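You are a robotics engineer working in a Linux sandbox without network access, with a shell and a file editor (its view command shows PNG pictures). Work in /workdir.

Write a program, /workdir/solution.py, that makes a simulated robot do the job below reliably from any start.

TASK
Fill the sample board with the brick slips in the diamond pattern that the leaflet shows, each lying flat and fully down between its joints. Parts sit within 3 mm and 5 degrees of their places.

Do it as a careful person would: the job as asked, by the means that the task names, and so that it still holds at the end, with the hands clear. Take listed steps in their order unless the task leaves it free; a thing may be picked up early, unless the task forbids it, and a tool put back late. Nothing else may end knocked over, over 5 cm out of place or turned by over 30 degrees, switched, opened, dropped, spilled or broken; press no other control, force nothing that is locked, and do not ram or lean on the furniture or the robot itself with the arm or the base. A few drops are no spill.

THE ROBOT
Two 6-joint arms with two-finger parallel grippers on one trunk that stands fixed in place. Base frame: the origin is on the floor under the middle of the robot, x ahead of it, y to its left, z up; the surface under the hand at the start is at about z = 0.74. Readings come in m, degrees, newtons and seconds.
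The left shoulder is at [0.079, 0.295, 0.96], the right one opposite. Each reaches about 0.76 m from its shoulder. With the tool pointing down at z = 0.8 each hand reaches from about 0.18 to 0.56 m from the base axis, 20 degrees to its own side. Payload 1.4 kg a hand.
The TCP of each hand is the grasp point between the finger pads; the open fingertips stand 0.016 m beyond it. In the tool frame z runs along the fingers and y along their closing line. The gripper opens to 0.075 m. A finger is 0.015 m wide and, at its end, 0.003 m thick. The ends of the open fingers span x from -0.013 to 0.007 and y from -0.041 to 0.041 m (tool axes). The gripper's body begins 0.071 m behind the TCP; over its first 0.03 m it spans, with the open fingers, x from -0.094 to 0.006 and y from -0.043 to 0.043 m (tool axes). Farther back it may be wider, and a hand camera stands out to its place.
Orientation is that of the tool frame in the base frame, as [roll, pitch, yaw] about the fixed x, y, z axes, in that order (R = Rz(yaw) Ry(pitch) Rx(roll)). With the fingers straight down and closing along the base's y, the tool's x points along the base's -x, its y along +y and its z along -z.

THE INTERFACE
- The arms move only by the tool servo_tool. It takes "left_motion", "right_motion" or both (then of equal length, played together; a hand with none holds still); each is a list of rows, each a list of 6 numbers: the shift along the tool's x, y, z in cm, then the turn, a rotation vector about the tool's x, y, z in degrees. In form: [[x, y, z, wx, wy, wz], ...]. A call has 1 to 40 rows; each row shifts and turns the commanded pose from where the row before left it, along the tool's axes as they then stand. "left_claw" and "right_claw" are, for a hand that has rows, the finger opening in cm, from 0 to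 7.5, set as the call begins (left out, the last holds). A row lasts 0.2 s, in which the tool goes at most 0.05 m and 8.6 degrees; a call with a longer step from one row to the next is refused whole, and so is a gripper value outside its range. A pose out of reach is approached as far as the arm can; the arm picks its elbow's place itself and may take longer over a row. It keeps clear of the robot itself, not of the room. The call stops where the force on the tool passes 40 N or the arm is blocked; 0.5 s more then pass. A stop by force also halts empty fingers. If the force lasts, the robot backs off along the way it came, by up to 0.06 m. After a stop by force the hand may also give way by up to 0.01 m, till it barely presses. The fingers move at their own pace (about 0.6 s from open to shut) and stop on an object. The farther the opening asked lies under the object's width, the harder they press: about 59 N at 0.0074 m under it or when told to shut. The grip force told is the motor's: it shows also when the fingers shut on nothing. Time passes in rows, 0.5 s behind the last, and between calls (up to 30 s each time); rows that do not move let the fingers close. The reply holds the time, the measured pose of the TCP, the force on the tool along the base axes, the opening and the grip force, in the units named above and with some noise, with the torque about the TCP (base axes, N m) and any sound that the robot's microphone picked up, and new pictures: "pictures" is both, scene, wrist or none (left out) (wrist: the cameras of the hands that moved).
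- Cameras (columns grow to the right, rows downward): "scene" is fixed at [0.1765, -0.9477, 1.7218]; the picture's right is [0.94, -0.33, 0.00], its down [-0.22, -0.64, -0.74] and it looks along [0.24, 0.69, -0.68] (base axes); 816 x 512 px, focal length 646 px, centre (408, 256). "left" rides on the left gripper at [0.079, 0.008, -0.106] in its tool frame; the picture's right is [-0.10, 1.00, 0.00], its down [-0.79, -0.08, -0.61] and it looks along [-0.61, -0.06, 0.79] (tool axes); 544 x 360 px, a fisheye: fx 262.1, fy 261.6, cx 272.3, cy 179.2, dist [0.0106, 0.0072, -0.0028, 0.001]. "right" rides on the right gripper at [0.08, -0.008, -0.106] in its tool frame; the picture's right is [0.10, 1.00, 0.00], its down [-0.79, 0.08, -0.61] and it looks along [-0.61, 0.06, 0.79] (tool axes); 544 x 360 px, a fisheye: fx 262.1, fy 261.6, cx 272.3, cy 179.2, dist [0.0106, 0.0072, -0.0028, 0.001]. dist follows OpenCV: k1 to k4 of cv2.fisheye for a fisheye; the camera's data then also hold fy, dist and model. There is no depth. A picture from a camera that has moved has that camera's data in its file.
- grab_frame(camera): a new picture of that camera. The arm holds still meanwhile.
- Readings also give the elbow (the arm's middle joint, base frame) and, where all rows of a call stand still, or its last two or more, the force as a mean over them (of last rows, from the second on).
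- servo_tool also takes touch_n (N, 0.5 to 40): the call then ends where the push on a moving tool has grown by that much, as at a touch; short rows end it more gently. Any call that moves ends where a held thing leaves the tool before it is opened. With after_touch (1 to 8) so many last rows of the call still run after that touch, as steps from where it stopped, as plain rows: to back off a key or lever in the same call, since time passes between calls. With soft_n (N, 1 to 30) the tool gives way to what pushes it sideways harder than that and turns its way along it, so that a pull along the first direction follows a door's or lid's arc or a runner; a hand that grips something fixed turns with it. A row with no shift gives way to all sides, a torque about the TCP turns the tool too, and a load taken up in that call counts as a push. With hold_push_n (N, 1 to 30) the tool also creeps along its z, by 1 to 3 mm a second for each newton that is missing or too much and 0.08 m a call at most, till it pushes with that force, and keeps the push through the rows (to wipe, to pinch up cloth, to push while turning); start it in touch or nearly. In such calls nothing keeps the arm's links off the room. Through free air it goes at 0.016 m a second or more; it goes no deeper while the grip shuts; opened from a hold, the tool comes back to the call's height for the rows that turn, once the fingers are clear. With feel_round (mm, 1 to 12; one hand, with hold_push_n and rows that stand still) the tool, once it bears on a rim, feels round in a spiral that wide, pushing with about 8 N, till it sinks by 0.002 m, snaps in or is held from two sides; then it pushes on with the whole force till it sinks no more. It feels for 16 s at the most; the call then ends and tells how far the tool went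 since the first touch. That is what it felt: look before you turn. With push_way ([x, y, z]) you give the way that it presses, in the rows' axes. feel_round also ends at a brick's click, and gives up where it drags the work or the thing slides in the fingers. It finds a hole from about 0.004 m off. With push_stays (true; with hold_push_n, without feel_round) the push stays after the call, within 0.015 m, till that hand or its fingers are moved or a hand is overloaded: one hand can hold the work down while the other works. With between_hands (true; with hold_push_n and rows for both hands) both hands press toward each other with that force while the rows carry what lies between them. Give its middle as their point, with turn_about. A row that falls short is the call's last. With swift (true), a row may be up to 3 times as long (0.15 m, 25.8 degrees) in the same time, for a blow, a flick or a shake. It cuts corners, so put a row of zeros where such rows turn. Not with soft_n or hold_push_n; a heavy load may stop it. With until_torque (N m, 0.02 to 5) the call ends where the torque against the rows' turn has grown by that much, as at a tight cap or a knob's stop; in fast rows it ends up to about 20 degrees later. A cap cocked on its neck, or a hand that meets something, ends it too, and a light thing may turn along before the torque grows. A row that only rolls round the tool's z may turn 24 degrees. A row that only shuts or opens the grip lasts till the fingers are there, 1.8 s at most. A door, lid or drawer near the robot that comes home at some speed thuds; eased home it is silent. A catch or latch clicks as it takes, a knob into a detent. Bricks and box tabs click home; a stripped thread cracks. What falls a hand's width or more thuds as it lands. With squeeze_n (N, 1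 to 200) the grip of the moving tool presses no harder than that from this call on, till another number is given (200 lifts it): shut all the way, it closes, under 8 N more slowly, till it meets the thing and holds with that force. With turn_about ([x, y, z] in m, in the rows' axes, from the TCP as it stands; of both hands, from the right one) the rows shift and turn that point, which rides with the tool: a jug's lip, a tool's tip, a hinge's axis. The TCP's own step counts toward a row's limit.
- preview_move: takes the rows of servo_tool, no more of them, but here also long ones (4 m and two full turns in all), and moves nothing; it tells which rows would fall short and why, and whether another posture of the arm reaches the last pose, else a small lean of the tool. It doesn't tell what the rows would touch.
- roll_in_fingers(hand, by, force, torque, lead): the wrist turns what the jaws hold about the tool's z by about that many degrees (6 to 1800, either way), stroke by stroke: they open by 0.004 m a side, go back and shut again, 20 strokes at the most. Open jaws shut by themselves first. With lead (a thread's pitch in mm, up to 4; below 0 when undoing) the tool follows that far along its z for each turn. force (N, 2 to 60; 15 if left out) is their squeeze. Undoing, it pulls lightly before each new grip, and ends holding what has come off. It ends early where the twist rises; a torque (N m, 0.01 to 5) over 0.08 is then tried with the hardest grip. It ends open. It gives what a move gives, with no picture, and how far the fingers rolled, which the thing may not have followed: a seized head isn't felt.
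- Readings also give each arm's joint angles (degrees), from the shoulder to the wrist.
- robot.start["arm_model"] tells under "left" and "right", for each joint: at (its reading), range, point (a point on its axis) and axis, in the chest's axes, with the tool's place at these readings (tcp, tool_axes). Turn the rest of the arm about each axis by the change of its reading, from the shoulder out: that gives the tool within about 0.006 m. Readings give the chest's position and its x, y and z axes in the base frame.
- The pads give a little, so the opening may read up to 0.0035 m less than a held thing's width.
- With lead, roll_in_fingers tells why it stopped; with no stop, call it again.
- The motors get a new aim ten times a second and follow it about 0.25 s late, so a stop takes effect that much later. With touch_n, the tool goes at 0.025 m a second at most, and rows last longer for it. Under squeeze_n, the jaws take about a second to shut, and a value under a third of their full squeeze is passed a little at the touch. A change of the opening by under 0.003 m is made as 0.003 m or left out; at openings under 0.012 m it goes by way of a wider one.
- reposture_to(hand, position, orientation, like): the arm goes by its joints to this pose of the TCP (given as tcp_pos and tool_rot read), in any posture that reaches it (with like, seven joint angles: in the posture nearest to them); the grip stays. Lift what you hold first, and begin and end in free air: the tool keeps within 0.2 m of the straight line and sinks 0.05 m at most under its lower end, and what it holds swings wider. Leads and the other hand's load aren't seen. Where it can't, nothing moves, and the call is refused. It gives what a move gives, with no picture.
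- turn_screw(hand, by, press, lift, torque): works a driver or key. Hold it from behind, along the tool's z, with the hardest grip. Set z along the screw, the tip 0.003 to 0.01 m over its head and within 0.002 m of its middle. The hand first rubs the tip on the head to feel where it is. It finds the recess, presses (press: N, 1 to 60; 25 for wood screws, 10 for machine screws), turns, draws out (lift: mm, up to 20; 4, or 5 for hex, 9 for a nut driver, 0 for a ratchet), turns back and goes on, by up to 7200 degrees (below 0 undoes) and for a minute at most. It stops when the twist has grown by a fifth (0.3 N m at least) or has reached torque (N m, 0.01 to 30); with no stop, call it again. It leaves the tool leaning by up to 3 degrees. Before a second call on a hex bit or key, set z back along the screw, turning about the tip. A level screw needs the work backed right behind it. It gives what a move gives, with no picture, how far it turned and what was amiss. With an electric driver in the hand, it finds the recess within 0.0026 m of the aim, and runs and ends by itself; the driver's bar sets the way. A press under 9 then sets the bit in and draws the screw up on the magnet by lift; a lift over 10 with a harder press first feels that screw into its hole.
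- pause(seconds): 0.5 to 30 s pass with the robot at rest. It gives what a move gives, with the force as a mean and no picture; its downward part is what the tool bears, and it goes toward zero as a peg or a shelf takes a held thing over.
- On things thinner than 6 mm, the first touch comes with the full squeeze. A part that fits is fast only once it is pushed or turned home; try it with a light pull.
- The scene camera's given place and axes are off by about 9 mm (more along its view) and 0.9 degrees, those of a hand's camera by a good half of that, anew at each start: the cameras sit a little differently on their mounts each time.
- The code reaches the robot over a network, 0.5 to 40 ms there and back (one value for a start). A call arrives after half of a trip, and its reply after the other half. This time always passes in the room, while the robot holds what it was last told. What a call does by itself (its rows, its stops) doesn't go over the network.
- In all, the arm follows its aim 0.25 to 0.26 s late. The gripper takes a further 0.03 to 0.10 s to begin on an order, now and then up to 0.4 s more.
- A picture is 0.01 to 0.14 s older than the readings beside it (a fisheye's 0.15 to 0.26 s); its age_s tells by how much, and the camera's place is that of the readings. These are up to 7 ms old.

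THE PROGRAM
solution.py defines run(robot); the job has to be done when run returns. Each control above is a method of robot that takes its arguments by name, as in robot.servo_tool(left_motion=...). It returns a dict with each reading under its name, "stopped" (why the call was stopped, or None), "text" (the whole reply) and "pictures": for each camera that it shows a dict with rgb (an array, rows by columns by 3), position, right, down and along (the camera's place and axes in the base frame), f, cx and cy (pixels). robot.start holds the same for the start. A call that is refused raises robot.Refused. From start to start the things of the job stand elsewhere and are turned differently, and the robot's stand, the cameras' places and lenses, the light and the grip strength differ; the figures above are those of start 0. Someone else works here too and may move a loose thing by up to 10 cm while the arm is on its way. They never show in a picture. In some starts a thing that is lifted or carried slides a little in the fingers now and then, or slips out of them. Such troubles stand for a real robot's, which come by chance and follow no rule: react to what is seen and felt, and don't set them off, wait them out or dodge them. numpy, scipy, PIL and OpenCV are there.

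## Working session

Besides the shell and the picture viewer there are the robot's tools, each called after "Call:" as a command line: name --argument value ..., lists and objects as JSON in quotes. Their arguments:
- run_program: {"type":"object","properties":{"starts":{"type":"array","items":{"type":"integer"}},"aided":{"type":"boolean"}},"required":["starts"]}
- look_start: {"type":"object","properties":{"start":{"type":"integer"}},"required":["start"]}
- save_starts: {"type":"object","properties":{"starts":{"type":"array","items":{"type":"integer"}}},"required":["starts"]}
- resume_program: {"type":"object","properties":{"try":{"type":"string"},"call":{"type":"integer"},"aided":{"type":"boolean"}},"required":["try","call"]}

Start 0 reads:
t: 0.0
left_tcp_pos: [0.325, 0.2225, 0.9932]
left_tool_rot: [-179.7, -0.2, 180.0]
left_ft_force: [0.3, -0.7, -0.1]
left_ft_torque: [0.0, -0.01, 0.01]
left_grip_width: 0.0749
left_grip_force: 0.0
left_joint angles: [13.9, 10.3, 0.0, 90.4, 79.5, 89.7, 13.9]
left_elbow: [0.1252, 0.2841, 1.22]
right_tcp_pos: [0.2823, -0.4364, 0.9578]
right_tool_rot: [-179.6, -0.3, 179.9]
right_ft_force: [-0.5, 0.0, -0.3]
right_ft_torque: [-0.04, 0.0, 0.01]
right_grip_width: 0.0749
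right_grip_force: 0.0
right_joint angles: [-26.9, 6.2, 0.0, 103.1, 70.7, 90.5, -26.8]
right_elbow: [0.103, -0.3221, 1.2219]
chest position: [-0.0001, 0.0001, 0.9601]
chest axes: [[1.0, 0.0, 0.0], [0.0, 1.0, 0.0], [0.0, 0.0, 1.0]]
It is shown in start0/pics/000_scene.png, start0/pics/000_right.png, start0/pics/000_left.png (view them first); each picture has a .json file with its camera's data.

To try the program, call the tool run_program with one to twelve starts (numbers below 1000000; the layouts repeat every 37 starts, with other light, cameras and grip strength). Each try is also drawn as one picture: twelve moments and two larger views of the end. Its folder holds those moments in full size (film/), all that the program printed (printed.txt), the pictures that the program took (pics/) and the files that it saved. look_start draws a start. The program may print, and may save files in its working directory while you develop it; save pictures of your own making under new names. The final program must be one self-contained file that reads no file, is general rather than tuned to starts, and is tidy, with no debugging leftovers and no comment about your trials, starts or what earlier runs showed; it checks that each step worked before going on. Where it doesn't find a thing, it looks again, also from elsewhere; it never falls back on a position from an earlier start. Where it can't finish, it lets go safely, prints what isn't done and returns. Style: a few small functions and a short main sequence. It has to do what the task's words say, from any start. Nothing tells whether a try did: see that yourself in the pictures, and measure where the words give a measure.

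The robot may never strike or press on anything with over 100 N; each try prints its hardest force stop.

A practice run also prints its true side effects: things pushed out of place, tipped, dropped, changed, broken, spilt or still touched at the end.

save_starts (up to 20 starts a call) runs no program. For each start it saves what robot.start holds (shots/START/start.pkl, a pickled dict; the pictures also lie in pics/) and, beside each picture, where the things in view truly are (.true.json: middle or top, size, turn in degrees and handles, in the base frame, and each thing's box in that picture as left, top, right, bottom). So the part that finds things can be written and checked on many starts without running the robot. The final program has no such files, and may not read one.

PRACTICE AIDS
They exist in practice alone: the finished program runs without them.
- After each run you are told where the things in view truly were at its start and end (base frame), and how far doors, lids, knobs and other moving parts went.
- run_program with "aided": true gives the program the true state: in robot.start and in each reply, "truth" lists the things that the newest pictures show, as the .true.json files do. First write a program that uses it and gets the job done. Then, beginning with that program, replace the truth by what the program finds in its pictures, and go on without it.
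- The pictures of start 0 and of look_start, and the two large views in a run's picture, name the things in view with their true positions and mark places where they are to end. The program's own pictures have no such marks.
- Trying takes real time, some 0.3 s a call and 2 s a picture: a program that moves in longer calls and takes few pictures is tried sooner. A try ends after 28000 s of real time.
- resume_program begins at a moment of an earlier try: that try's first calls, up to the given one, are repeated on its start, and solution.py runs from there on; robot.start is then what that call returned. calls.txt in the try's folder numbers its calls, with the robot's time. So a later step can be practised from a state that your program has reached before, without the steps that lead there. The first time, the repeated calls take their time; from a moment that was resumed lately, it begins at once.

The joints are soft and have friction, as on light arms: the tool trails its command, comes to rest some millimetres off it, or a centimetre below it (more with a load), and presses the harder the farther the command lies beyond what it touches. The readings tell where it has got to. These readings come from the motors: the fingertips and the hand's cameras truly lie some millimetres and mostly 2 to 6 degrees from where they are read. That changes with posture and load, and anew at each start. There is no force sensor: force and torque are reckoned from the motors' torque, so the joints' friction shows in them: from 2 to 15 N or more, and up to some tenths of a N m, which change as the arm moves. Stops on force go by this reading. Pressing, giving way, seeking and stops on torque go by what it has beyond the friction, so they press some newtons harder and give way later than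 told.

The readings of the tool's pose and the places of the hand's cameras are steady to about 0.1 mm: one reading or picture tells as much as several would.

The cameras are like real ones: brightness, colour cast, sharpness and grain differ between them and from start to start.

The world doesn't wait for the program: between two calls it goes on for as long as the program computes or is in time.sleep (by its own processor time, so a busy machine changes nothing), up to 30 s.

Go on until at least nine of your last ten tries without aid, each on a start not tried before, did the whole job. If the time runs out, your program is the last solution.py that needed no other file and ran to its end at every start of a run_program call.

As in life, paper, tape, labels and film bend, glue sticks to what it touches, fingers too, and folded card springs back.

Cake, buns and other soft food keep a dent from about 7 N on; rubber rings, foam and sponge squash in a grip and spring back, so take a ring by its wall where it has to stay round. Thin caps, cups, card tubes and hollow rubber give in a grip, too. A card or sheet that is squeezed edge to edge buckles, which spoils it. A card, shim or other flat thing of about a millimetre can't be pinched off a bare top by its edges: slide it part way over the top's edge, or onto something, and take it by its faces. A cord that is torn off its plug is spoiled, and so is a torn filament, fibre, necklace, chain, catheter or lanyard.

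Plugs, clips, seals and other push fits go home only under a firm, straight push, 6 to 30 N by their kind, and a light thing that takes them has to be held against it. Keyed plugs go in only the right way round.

```bash
cd /workdir; ls -laR . | head -50; for f in start0/pics/*.json; do echo $f; cat $f; echo; done; nproc; free -g; python3 -c "import cv2, scipy, numpy, sys; print(cv2.__version__, scipy.__version__, numpy.__version__, sys.version)"
```

```text
.:
total 16
drwxr-xr-x  4 agent agent 4096 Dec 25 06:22 .
drwxr-xr-x 22 root  root  4096 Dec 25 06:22 ..
drwxr-xr-x  2 agent agent 4096 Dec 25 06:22 pics
drwxr-xr-x  3 agent agent 4096 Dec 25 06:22 start0

./pics:
total 8
drwxr-xr-x 2 agent agent 4096 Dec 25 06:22 .
drwxr-xr-x 4 agent agent 4096 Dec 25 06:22 ..

./start0:
total 12
drwxr-xr-x 3 agent agent 4096 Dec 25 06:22 .
drwxr-xr-x 4 agent agent 4096 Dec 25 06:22 ..
drwxr-xr-x 2 agent agent 4096 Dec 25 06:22 pics

./start0/pics:
total 1184
drwxr-xr-x 2 agent agent   4096 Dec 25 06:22 .
drwxr-xr-x 3 agent agent   4096 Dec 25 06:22 ..
-rw-r--r-- 1 agent agent    272 Jan  1  1970 000_left.json
-rw-r--r-- 1 agent agent 315230 Jan  1  1970 000_left.png
-rw-r--r-- 1 agent agent    275 Jan  1  1970 000_right.json
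-rw-r--r-- 1 agent agent 275815 Jan  1  1970 000_right.png
-rw-r--r-- 1 agent agent    199 Jan  1  1970 000_scene.json
-rw-r--r-- 1 agent agent 597766 Jan  1  1970 000_scene.png
start0/pics/000_left.json
{"position": [0.2459, 0.2304, 1.0993], "right": [0.098, 0.9951, -0.0057], "down": [0.7889, -0.0742, 0.61], "along": [0.6066, -0.0643, -0.7924], "f": 262.1, "cx": 272.3, "cy": 179.2, "fy": 261.6, "dist": [0.0106, 0.0072, -0.0028, 0.001], "model": "fisheye", "age_s": 0.176}
start0/pics/000_right.json
{"position": [0.2035, -0.4436, 1.0653], "right": [-0.0959, 0.9954, -0.0073], "down": [0.7895, 0.0805, 0.6084], "along": [0.6062, 0.0526, -0.7935], "f": 262.1, "cx": 272.3, "cy": 179.2, "fy": 261.6, "dist": [0.0106, 0.0072, -0.0028, 0.001], "model": "fisheye", "age_s": 0.247}
start0/pics/000_scene.json
{"position": [0.1765, -0.9477, 1.7218], "right": [0.9442, -0.3294, 0.0], "down": [-0.2232, -0.6397, -0.7355], "along": [0.2423, 0.6945, -0.6775], "f": 646.0, "cx": 408.0, "cy": 256.0, "age_s": 0.114}
2
               total        used        free      shared  buff/cache   available
Mem:               3           0           3           0           0           3
Swap:              0           0           0
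4.12.0 1.16.1 2.3.5 3.13.15 (main, Aug  5 2026, 12:25:43) [GCC 15.3.0]
```

View /workdir/start0/pics/000_scene.png

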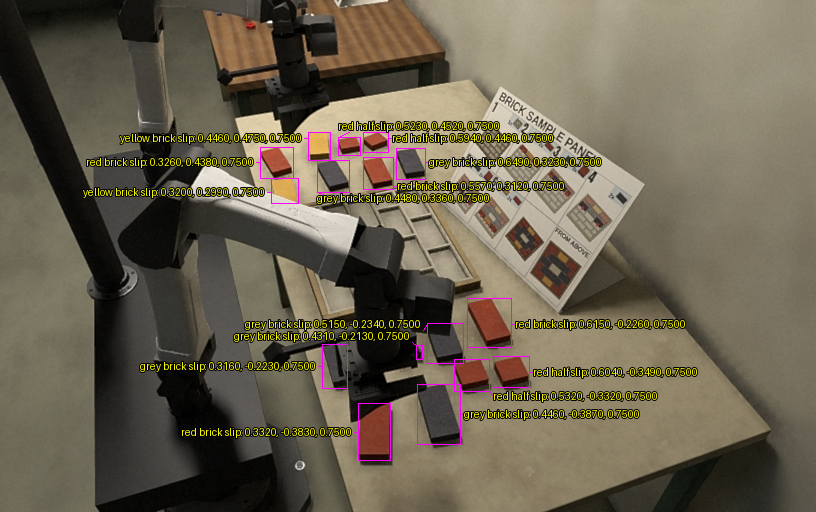

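View /workdir/start0/pics/000_left.png

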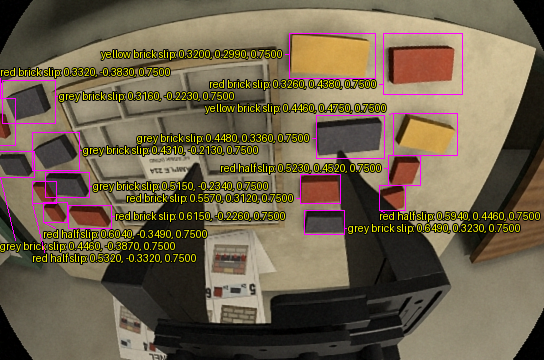

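View /workdir/start0/pics/000_right.png

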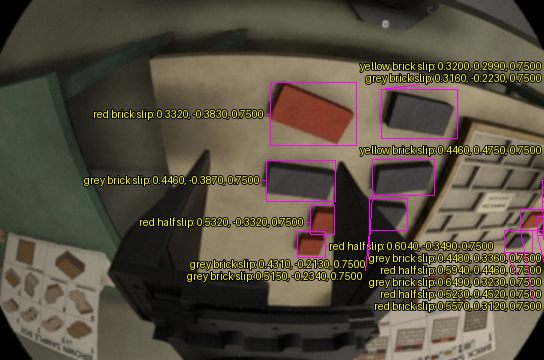

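Call:
save_starts --starts '[0,1,2,3,4,5,6,7,8,9,10,11,12,13,14,15,16,17,18,19]'

```text
shots/0: start.pkl, pics/000_scene.true.json, pics/000_right.true.json, pics/000_left.true.json
shots/1: start.pkl, pics/000_scene.true.json, pics/000_right.true.json, pics/000_left.true.json
shots/2: start.pkl, pics/000_scene.true.json, pics/000_right.true.json, pics/000_left.true.json
shots/3: start.pkl, pics/000_scene.true.json, pics/000_right.true.json, pics/000_left.true.json
shots/4: start.pkl, pics/000_scene.true.json, pics/000_right.true.json, pics/000_left.true.json
shots/5: start.pkl, pics/000_scene.true.json, pics/000_right.true.json, pics/000_left.true.json
shots/6: start.pkl, pics/000_scene.true.json, pics/000_right.true.json, pics/000_left.true.json
shots/7: start.pkl, pics/000_scene.true.json, pics/000_right.true.json, pics/000_left.true.json
shots/8: start.pkl, pics/000_scene.true.json, pics/000_right.true.json, pics/000_left.true.json
shots/9: start.pkl, pics/000_scene.true.json, pics/000_right.true.json, pics/000_left.true.json
shots/10: start.pkl, pics/000_scene.true.json, pics/000_right.true.json, pics/000_left.true.json
shots/11: start.pkl, pics/000_scene.true.json, pics/000_right.true.json, pics/000_left.true.json
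shots/12: start.pkl, pics/000_scene.true.json, pics/000_right.true.json, pics/000_left.true.json
shots/13: start.pkl, pics/000_scene.true.json, pics/000_right.true.json, pics/000_left.true.json
shots/14: start.pkl, pics/000_scene.true.json, pics/000_right.true.json, pics/000_left.true.json
shots/15: start.pkl, pics/000_scene.true.json, pics/000_right.true.json, pics/000_left.true.json
shots/16: start.pkl, pics/000_scene.true.json, pics/000_right.true.json, pics/000_left.true.json
shots/17: start.pkl, pics/000_scene.true.json, pics/000_right.true.json, pics/000_left.true.json
shots/18: start.pkl, pics/000_scene.true.json, pics/000_right.true.json, pics/000_left.true.json
shots/19: start.pkl, pics/000_scene.true.json, pics/000_right.true.json, pics/000_left.true.json
```

Call:
look_start --start 1

```text
t: 0.0
left_tcp_pos: [0.3109, 0.1258, 0.96]
left_tool_rot: [179.9, 0.5, -180.0]
left_ft_force: [-0.4, 0.0, 1.0]
left_ft_torque: [0.01, -0.01, -0.02]
left_grip_width: 0.075
left_grip_force: 0.1
left_joint angles: [30.7, 15.2, 0.0, 91.7, 72.7, 90.4, 30.8]
left_elbow: [0.1369, 0.2541, 1.215]
right_tcp_pos: [0.3044, -0.1361, 0.9602]
right_tool_rot: [179.5, 0.1, -180.0]
right_ft_force: [-0.4, 0.3, 0.2]
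right_ft_torque: [0.02, 0.02, -0.02]
right_grip_width: 0.075
right_grip_force: 0.0
right_joint angles: [29.4, 12.8, 0.0, 94.8, 72.1, 89.6, 29.4]
right_elbow: [0.128, -0.2612, 1.217]
chest position: [0.0, -0.0, 0.9599]
chest axes: [[1.0, 0.0, 0.0], [0.0, 1.0, 0.0], [0.0, 0.0, 1.0]]
pictures: runs/002_start1/pics/000_scene.png, runs/002_start1/pics/000_right.png, runs/002_start1/pics/000_left.png
```

```bash
cd /workdir; ls -R shots/0 runs; cat shots/0/pics/000_scene.true.json; echo; python3 -c "
import pickle
s=pickle.load(open('shots/0/start.pkl','rb'))
for k,v in s.items():
    if k=='pictures':
        for c,p in v.items(): print(c,{a:(b if a!='rgb' else b.shape) for a,b in p.items()})
    else: print(k,repr(v))
"
```

```text
runs:
002_start1

runs/002_start1:
pics

runs/002_start1/pics:
000_left.json
000_left.png
000_right.json
000_right.png
000_scene.json
000_scene.png

shots/0:
pics
start.pkl

shots/0/pics:
000_left.json
000_left.png
000_left.true.json
000_right.json
000_right.png
000_right.true.json
000_scene.json
000_scene.png
000_scene.true.json
{"time_s": 0.0, "things": [{"name": "red brick slip", "centre": [0.615, -0.226, 0.75], "size": [0.1, 0.05, 0.02], "yaw": -92.0, "tilt": 0, "foot_top_z": [0.74, 0.76], "box": [467, 298, 511, 347]}, {"name": "yellow brick slip", "centre": [0.446, 0.475, 0.75], "size": [0.1, 0.05, 0.02], "yaw": -101.0, "tilt": 0, "foot_top_z": [0.74, 0.76], "box": [308, 132, 330, 160]}, {"name": "red brick slip", "centre": [0.332, -0.383, 0.75], "size": [0.1, 0.05, 0.02], "yaw": -109.0, "tilt": 0, "foot_top_z": [0.74, 0.76], "box": [358, 403, 390, 460]}, {"name": "red half slip", "centre": [0.604, -0.349, 0.75], "size": [0.045, 0.05, 0.02], "yaw": -94.0, "tilt": 0, "foot_top_z": [0.74, 0.76], "box": [493, 356, 529, 387]}, {"name": "grey brick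 slip", "centre": [0.448, 0.336, 0.75], "size": [0.1, 0.05, 0.02], "yaw": -86.0, "tilt": 0, "foot_top_z": [0.74, 0.76], "box": [317, 160, 349, 192]}, {"name": "grey brick slip", "centre": [0.431, -0.213, 0.75], "size": [0.1, 0.05, 0.02], "yaw": -82.0, "tilt": 0, "foot_top_z": [0.74, 0.76], "box": [416, 345, 422, 359]}, {"name": "red half slip", "centre": [0.594, 0.446, 0.75], "size": [0.045, 0.05, 0.02], "yaw": -74.0, "tilt": 0, "foot_top_z": [0.74, 0.76], "box": [363, 132, 388, 152]}, {"name": "grey brick slip", "centre": [0.446, -0.387, 0.75], "size": [0.1, 0.05, 0.02], "yaw": -97.0, "tilt": 0, "foot_top_z": [0.74, 0.76], "box": [417, 384, 460, 444]}, {"name": "grey brick slip", "centre": [0.515, -0.234, 0.75], "size": [0.1, 0.05, 0.02], "yaw": 84.0, "tilt": 0, "foot_top_z": [0.74, 0.76], "box": [427, 323, 463, 363]}, {"name": "red half slip", "centre": [0.532, -0.332, 0.75], "size": [0.045, 0.05, 0.02], "yaw": -95.0, "tilt": 0, "foot_top_z": [0.74, 0.76], "box": [454, 359, 489, 391]}, {"name": "grey brick slip", "centre": [0.649, 0.323, 0.75], "size": [0.1, 0.05, 0.02], "yaw": -95.0, "tilt": 0, "foot_top_z": [0.74, 0.76], "box": [396, 148, 425, 179]}, {"name": "grey brick slip", "centre": [0.316, -0.223, 0.75], "size": [0.1, 0.05, 0.02], "yaw": -92.0, "tilt": 0, "foot_top_z": [0.74, 0.76], "box": [322, 344, 347, 388]}, {"name": "red half slip", "centre": [0.523, 0.452, 0.75], "size": [0.045, 0.05, 0.02], "yaw": -92.0, "tilt": 0, "foot_top_z": [0.74, 0.76], "box": [338, 137, 360, 155]}, {"name": "red brick slip", "centre": [0.557, 0.312, 0.75], "size": [0.1, 0.05, 0.02], "yaw": -92.0, "tilt": 0, "foot_top_z": [0.74, 0.76], "box": [363, 157, 393, 189]}, {"name": "yellow brick slip", "centre": [0.32, 0.299, 0.75], "size": [0.1, 0.05, 0.02], "yaw": -94.0, "tilt": 0, "foot_top_z":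 [0.74, 0.76], "box": [271, 178, 298, 203]}, {"name": "red brick slip", "centre": [0.326, 0.438, 0.75], "size": [0.1, 0.05, 0.02], "yaw": -82.0, "tilt": 0, "foot_top_z": [0.74, 0.76], "box": [260, 147, 293, 178]}]}
stopped None
text 't: 0.0\nleft_tcp_pos: [0.325, 0.2225, 0.9932]\nleft_tool_rot: [-179.7, -0.2, 180.0]\nleft_ft_force: [0.3, -0.7, -0.1]\nleft_ft_torque: [0.0, -0.01, 0.01]\nleft_grip_width: 0.0749\nleft_grip_force: 0.0\nleft_joint angles: [13.9, 10.3, 0.0, 90.4, 79.5, 89.7, 13.9]\nleft_elbow: [0.1252, 0.2841, 1.22]\nright_tcp_pos: [0.2823, -0.4364, 0.9578]\nright_tool_rot: [-179.6, -0.3, 179.9]\nright_ft_force: [-0.5, 0.0, -0.3]\nright_ft_torque: [-0.04, 0.0, 0.01]\nright_grip_width: 0.0749\nright_grip_force: 0.0\nright_joint angles: [-26.9, 6.2, 0.0, 103.1, 70.7, 90.5, -26.8]\nright_elbow: [0.103, -0.3221, 1.2219]\nchest position: [-0.0001, 0.0001, 0.9601]\nchest axes: [[1.0, 0.0, 0.0], [0.0, 1.0, 0.0], [0.0, 0.0, 1.0]]'
t 0.0
left_tcp_pos [0.325, 0.2225, 0.9932]
left_tool_rot [-179.7, -0.2, 180.0]
left_ft_force [0.3, -0.7, -0.1]
left_ft_torque [0.0, -0.01, 0.01]
left_grip_width 0.0749
left_grip_force 0.0
left_joint angles [13.9, 10.3, 0.0, 90.4, 79.5, 89.7, 13.9]
left_elbow [0.1252, 0.2841, 1.22]
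right_tcp_pos [0.2823, -0.4364, 0.9578]
right_tool_rot [-179.6, -0.3, 179.9]
right_ft_force [-0.5, 0.0, -0.3]
right_ft_torque [-0.04, 0.0, 0.01]
right_grip_width 0.0749
right_grip_force 0.0
right_joint angles [-26.9, 6.2, 0.0, 103.1, 70.7, 90.5, -26.8]
right_elbow [0.103, -0.3221, 1.2219]
chest position [-0.0001, 0.0001, 0.9601]
chest axes [[1.0, 0.0, 0.0], [0.0, 1.0, 0.0], [0.0, 0.0, 1.0]]
scene {'position': array([ 0.1765, -0.9477,  1.7218]), 'right': array([ 0.9442, -0.3294,  0.    ]), 'down': array([-0.2232, -0.6397, -0.7355]), 'along': array([ 0.2423,  0.6945, -0.6775]), 'f': 646.0, 'cx': 408.0, 'cy': 256.0, 'age_s': 0.114, 'rgb': (512, 816, 3)}
right {'position': array([ 0.2035, -0.4436,  1.0653]), 'right': array([-0.0959,  0.9954, -0.0073]), 'down': array([0.7895, 0.0805, 0.6084]), 'along': array([ 0.6062,  0.0526, -0.7935]), 'f': 262.1, 'cx': 272.3, 'cy': 179.2, 'fy': 261.6, 'dist': array([ 0.0106,  0.0072, -0.0028,  0.001 ]), 'model': 'fisheye', 'age_s': 0.247, 'rgb': (360, 544, 3)}
left {'position': array([0.2459, 0.2304, 1.0993]), 'right': array([ 0.098 ,  0.9951, -0.0057]), 'down': array([ 0.7889, -0.0742,  0.61  ]), 'along': array([ 0.6066, -0.0643, -0.7924]), 'f': 262.1, 'cx': 272.3, 'cy': 179.2, 'fy': 261.6, 'dist': array([ 0.0106,  0.0072, -0.0028,  0.001 ]), 'model': 'fisheye', 'age_s': 0.176, 'rgb': (360, 544, 3)}
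arm_model {'left': {'at': [13.95, 10.3, 0.0, 90.36, 79.49, 89.68, 13.9], 'range': [[-148.0, 173.0], [-88.0, 118.0], [0.0, 0.0], [2.0, 175.0], [-88.0, 88.0], [2.0, 178.0], [-118.0, 118.0]], 'point': [[0.06, 0.3, -0.0409], [0.0794, 0.2952, 0.0], [0.0794, 0.2952, 0.0], [0.1252, 0.2838, 0.2597], [0.3697, 0.2231, 0.2734], [0.4078, 0.2136, 0.1993], [0.3694, 0.223, 0.1641]], 'axis': [[0.0, 0.0, -1.0], [0.2411, 0.9705, 0.0], [0.0, 0.0, 0.0], [0.2411, 0.9705, 0.0], [0.2411, 0.9705, 0.0], [0.9705, -0.2411, -0.0026], [0.0039, 0.0048, 1.0]], 'slides': [False, False, False, False, False, False, False], 'tcp': [0.3248, 0.2224, 0.0333], 'tool_axes': [[-1.0, 0.0008, 0.0039], [0.0008, 1.0, -0.0048], [-0.0039, -0.0048, -1.0]]}, 'right': {'at': [-26.88, 6.2, 0.0, 103.1, 70.75, 90.46, -26.77], 'range': [[-148.0, 173.0], [-88.0, 118.0], [0.0, 0.0], [2.0, 175.0], [-88.0, 88.0], [2.0, 178.0], [-118.0, 118.0]], 'point': [[0.06, -0.3, -0.0409], [0.0779, -0.309, 0.0], [0.0779, -0.309, 0.0], [0.1033, -0.3219, 0.2625], [0.3272, -0.4354, 0.2381], [0.3624, -0.4533, 0.1641], [0.327, -0.4357, 0.1288]], 'axis': [[0.0, 0.0, 1.0], [0.4521, 0.8919, 0.0], [0.0, 0.0, 0.0], [0.4521, 0.8919, 0.0], [0.4521, 0.8919, 0.0], [-0.8919, 0.4521, 0.0009], [-0.0044, -0.0067, -1.0]], 'slides': [False, False, False, False, False, False, False], 'tcp': [0.2824, -0.4365, -0.002], 'tool_axes': [[-1.0, 0.0019, 0.0044], [0.0019, 1.0, -0.0067], [-0.0044, -0.0067, -1.0]]}}
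```

View /workdir/runs/002_start1/pics/000_scene.png

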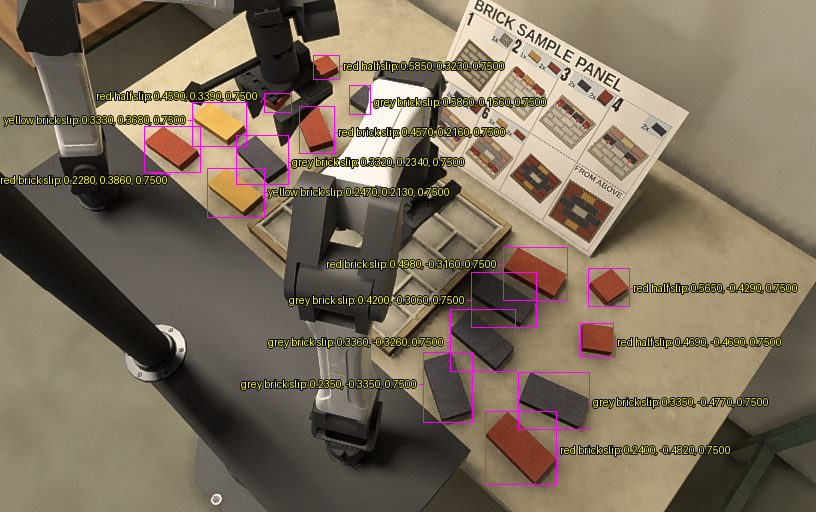

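```bash
cd /workdir; mkdir -p v; python3 -c "
import cv2,numpy as np
ims=[cv2.resize(cv2.imread(f'shots/{i}/pics/000_scene.png'),None,fx=.6,fy=.6,interpolation=cv2.INTER_AREA) for i in range(20)]
cv2.imwrite('v/a.png',np.vstack([np.hstack(ims[r*4:r*4+4]) for r in range(5)]))
im=cv2.imread('shots/1/pics/000_scene.png')[0:270,420:700]
cv2.imwrite('v/b.png',cv2.resize(im,None,fx=4,fy=4,interpolation=cv2.INTER_CUBIC))
"; cat shots/0/pics/000_left.true.json | head -c 600; python3 -c "
import json
for i in range(20):
    n=set()
    for c in ['scene','left','right']:
        d=json.load(open(f'/workdir/shots/{i}/pics/000_{c}.true.json'))
        n|={t['name'] for t in d['things']}
    print(i,n, d.keys())
"
```

```text
{"time_s": 0.0, "things": [{"name": "red brick slip", "centre": [0.615, -0.226, 0.75], "size": [0.1, 0.05, 0.02], "yaw": -92.0, "tilt": 0, "foot_top_z": [0.74, 0.76], "box": [68, 205, 111, 228]}, {"name": "yellow brick slip", "centre": [0.446, 0.475, 0.75], "size": [0.1, 0.05, 0.02], "yaw": -101.0, "tilt": 0, "foot_top_z": [0.74, 0.76], "box": [393, 113, 457, 155]}, {"name": "red brick slip", "centre": [0.332, -0.383, 0.75], "size": [0.1, 0.05, 0.02], "yaw": -109.0, "tilt": 0, "foot_top_z": [0.74, 0.76], "box": [-28, 98, 15, 145]}, {"name": "red half slip", "centre": [0.604, -0.349, 0.75], "si0 {'yellow brick slip', 'red half slip', 'red brick slip', 'grey brick slip'} dict_keys(['time_s', 'things'])
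1 {'yellow brick slip', 'red half slip', 'red brick slip', 'grey brick slip'} dict_keys(['time_s', 'things'])
2 {'yellow brick slip', 'red half slip', 'red brick slip', 'grey brick slip'} dict_keys(['time_s', 'things'])
3 {'yellow brick slip', 'red half slip', 'red brick slip', 'grey brick slip'} dict_keys(['time_s', 'things'])
4 {'yellow brick slip', 'red half slip', 'red brick slip', 'grey brick slip'} dict_keys(['time_s', 'things'])
5 {'yellow brick slip', 'red half slip', 'red brick slip', 'grey brick slip'} dict_keys(['time_s', 'things'])
6 {'yellow brick slip', 'red half slip', 'red brick slip', 'grey brick slip'} dict_keys(['time_s', 'things'])
7 {'yellow brick slip', 'red half slip', 'red brick slip', 'grey brick slip'} dict_keys(['time_s', 'things'])
8 {'yellow brick slip', 'red half slip', 'red brick slip', 'grey brick slip'} dict_keys(['time_s', 'things'])
9 {'yellow brick slip', 'red half slip', 'red brick slip', 'grey brick slip'} dict_keys(['time_s', 'things'])
10 {'yellow brick slip', 'red half slip', 'red brick slip', 'grey brick slip'} dict_keys(['time_s', 'things'])
11 {'yellow brick slip', 'red half slip', 'red brick slip', 'grey brick slip'} dict_keys(['time_s', 'things'])
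12 {'yellow brick slip', 'red half slip', 'red brick slip', 'grey brick slip'} dict_keys(['time_s', 'things'])
13 {'yellow brick slip', 'red half slip', 'red brick slip', 'grey brick slip'} dict_keys(['time_s', 'things'])
14 {'yellow brick slip', 'red half slip', 'red brick slip', 'grey brick slip'} dict_keys(['time_s', 'things'])
15 {'yellow brick slip', 'red half slip', 'red brick slip', 'grey brick slip'} dict_keys(['time_s', 'things'])
16 {'yellow brick slip', 'red half slip', 'red brick slip', 'grey brick slip'} dict_keys(['time_s', 'things'])
17 {'yellow brick slip', 'red half slip', 'red brick slip', 'grey brick slip'} dict_keys(['time_s', 'things'])
18 {'yellow brick slip', 'red half slip', 'red brick slip', 'grey brick slip'} dict_keys(['time_s', 'things'])
19 {'yellow brick slip', 'red half slip', 'red brick slip', 'grey brick slip'} dict_keys(['time_s', 'things'])
```

View /workdir/v/a.png

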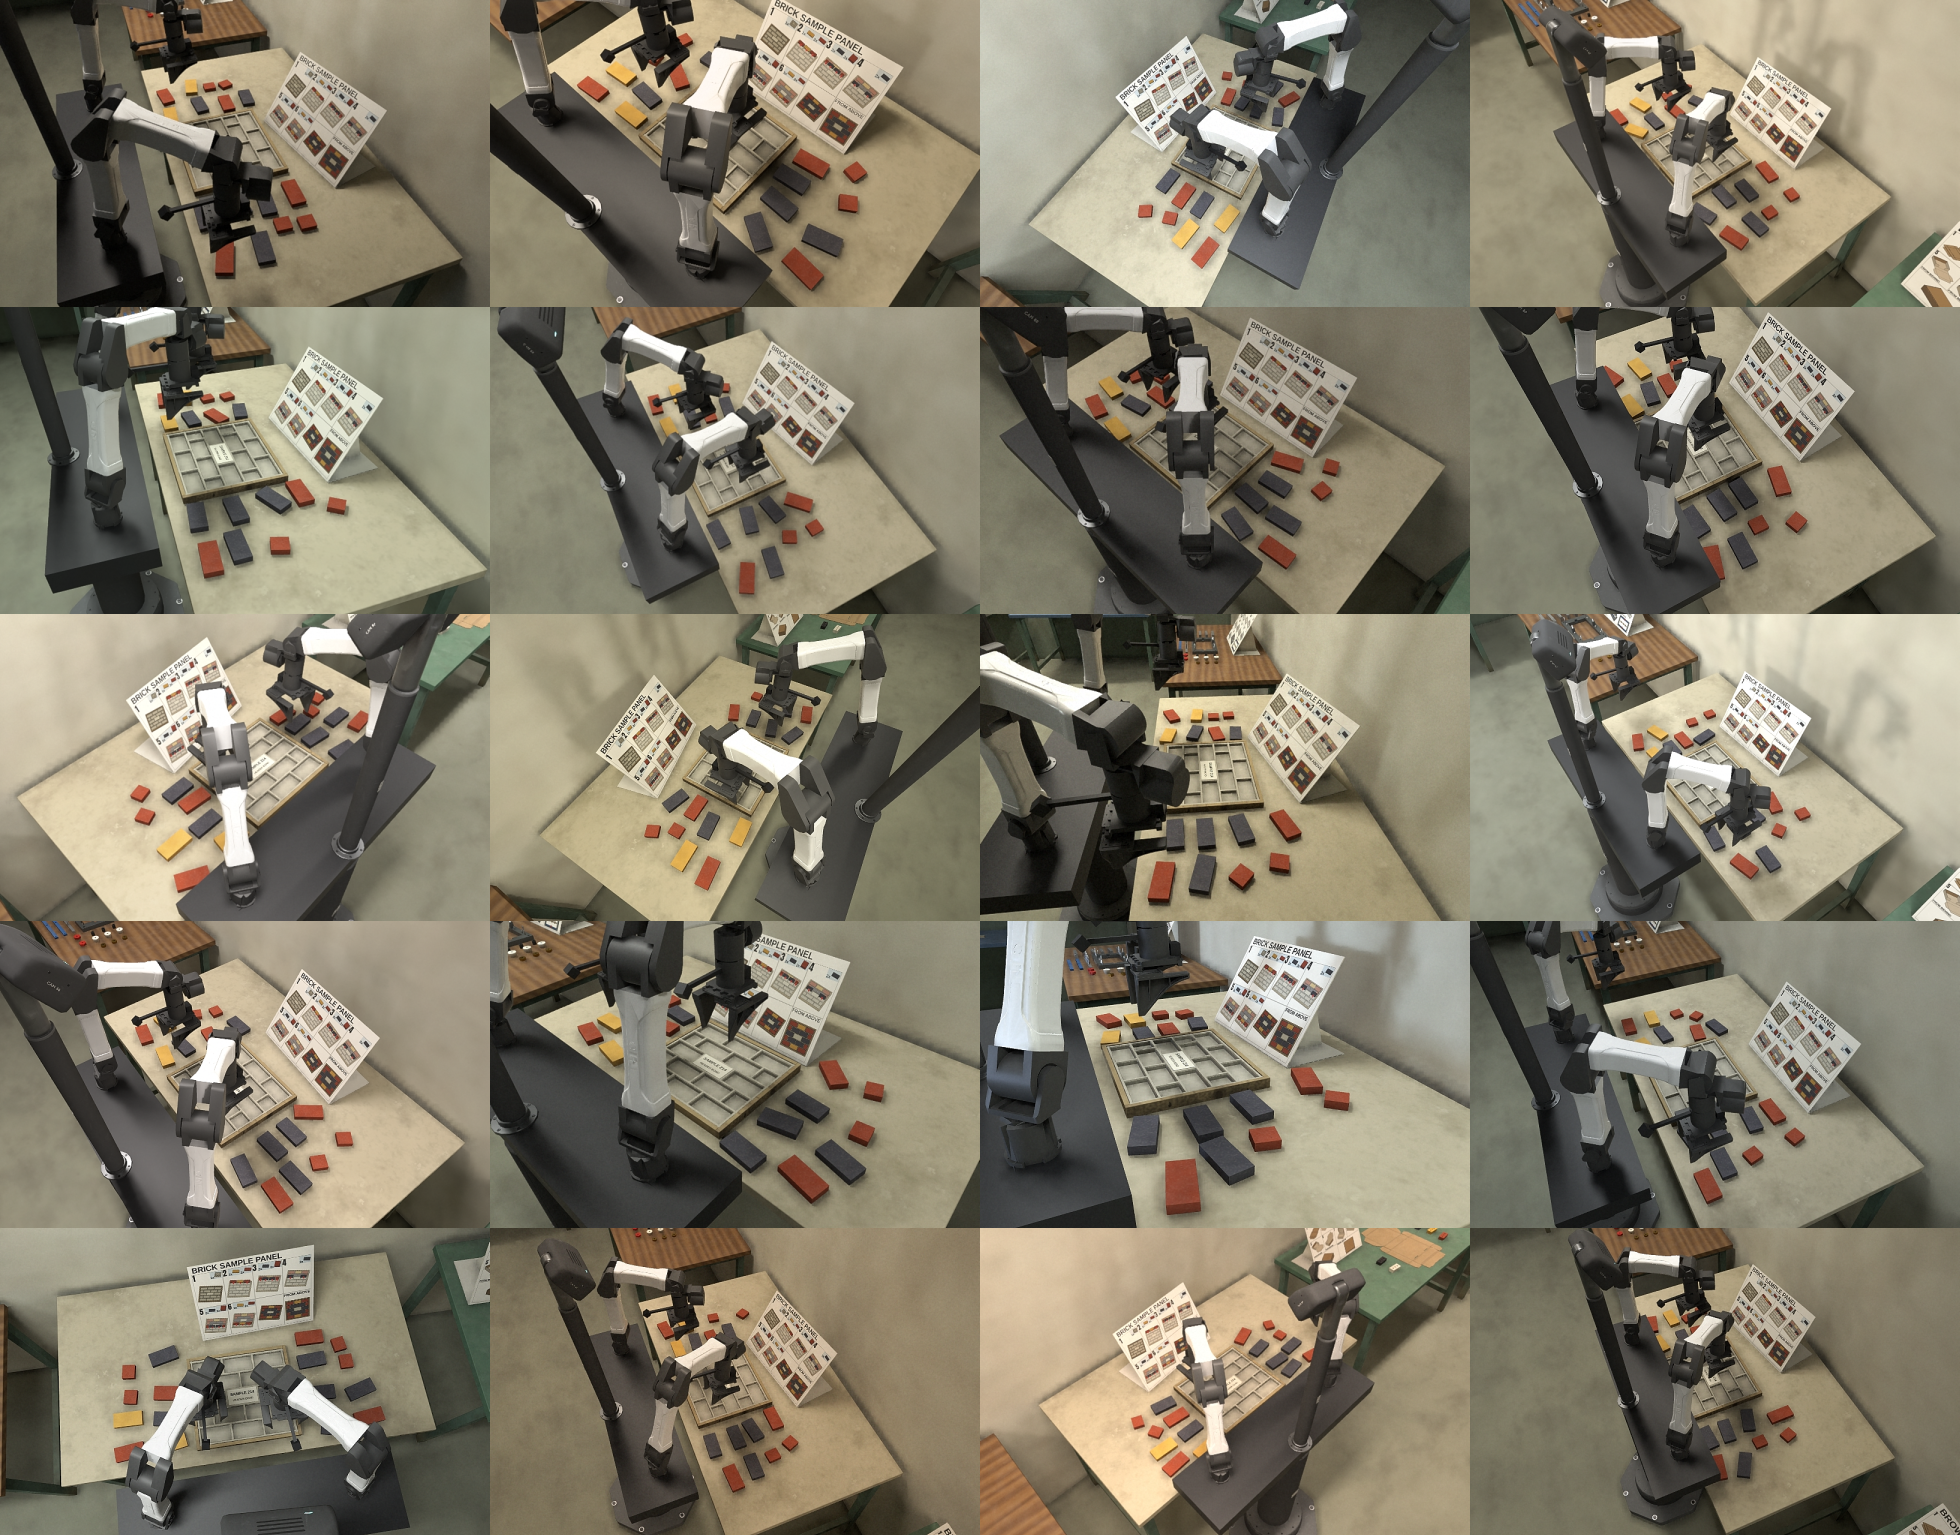

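View /workdir/v/b.png

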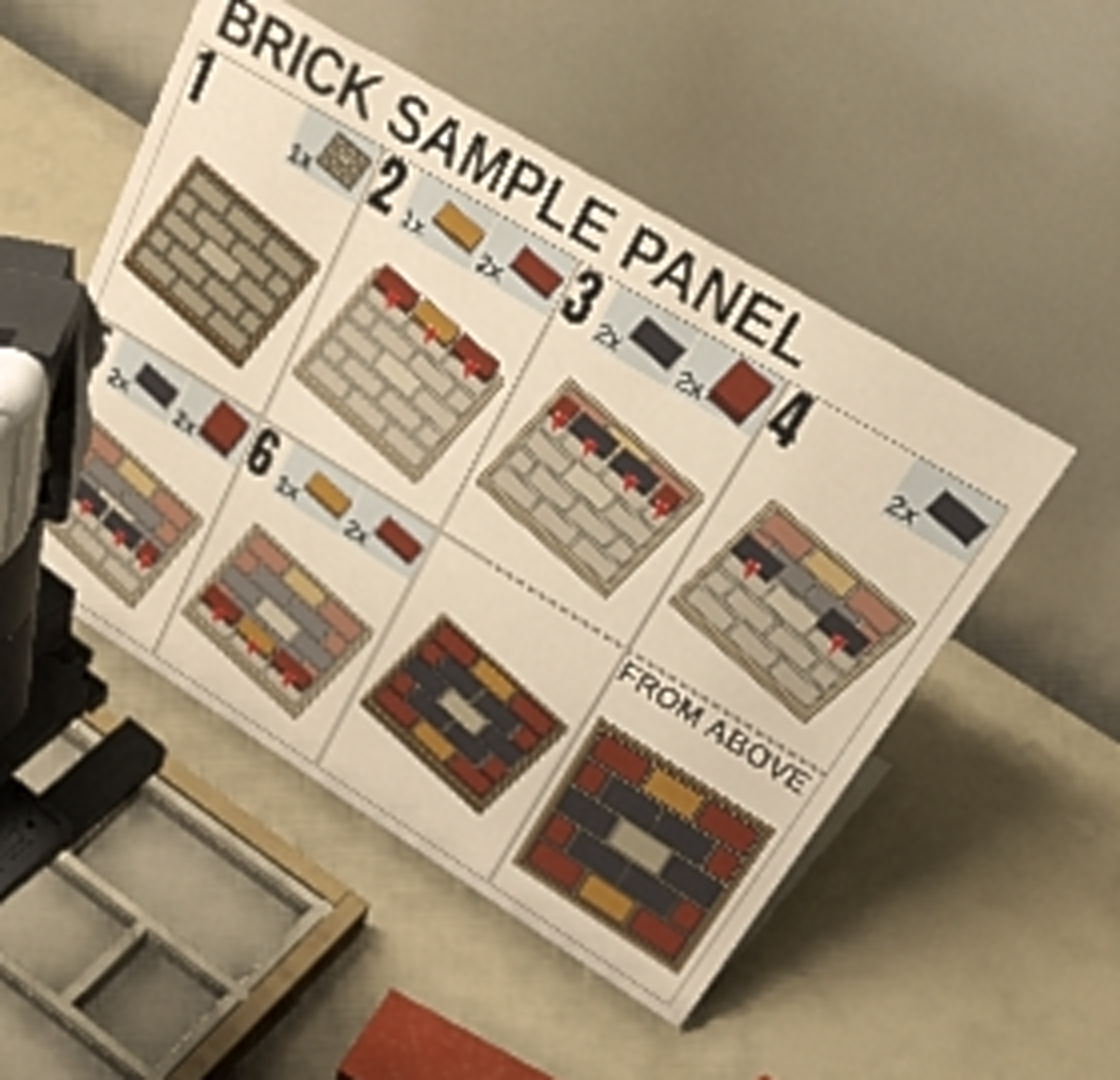

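```bash
cd /workdir; python3 -c "
import cv2,numpy as np
ims=[cv2.imread(f'shots/{i}/pics/000_{c}.png') for i in [0,1,2,4,13,14,16,8] for c in ['right','left']]
cv2.imwrite('v/a.png',np.vstack([np.hstack(ims[r*4:r*4+4]) for r in range(4)]))
im=cv2.imread('shots/14/pics/000_scene.png')[130:400,170:560]
im2=cv2.imread('shots/13/pics/000_scene.png')[130:400,170:560]
cv2.imwrite('v/b.png',cv2.resize(np.vstack([im,im2]),None,fx=3,fy=3,interpolation=cv2.INTER_CUBIC))
"
```

```text
(no output)
```

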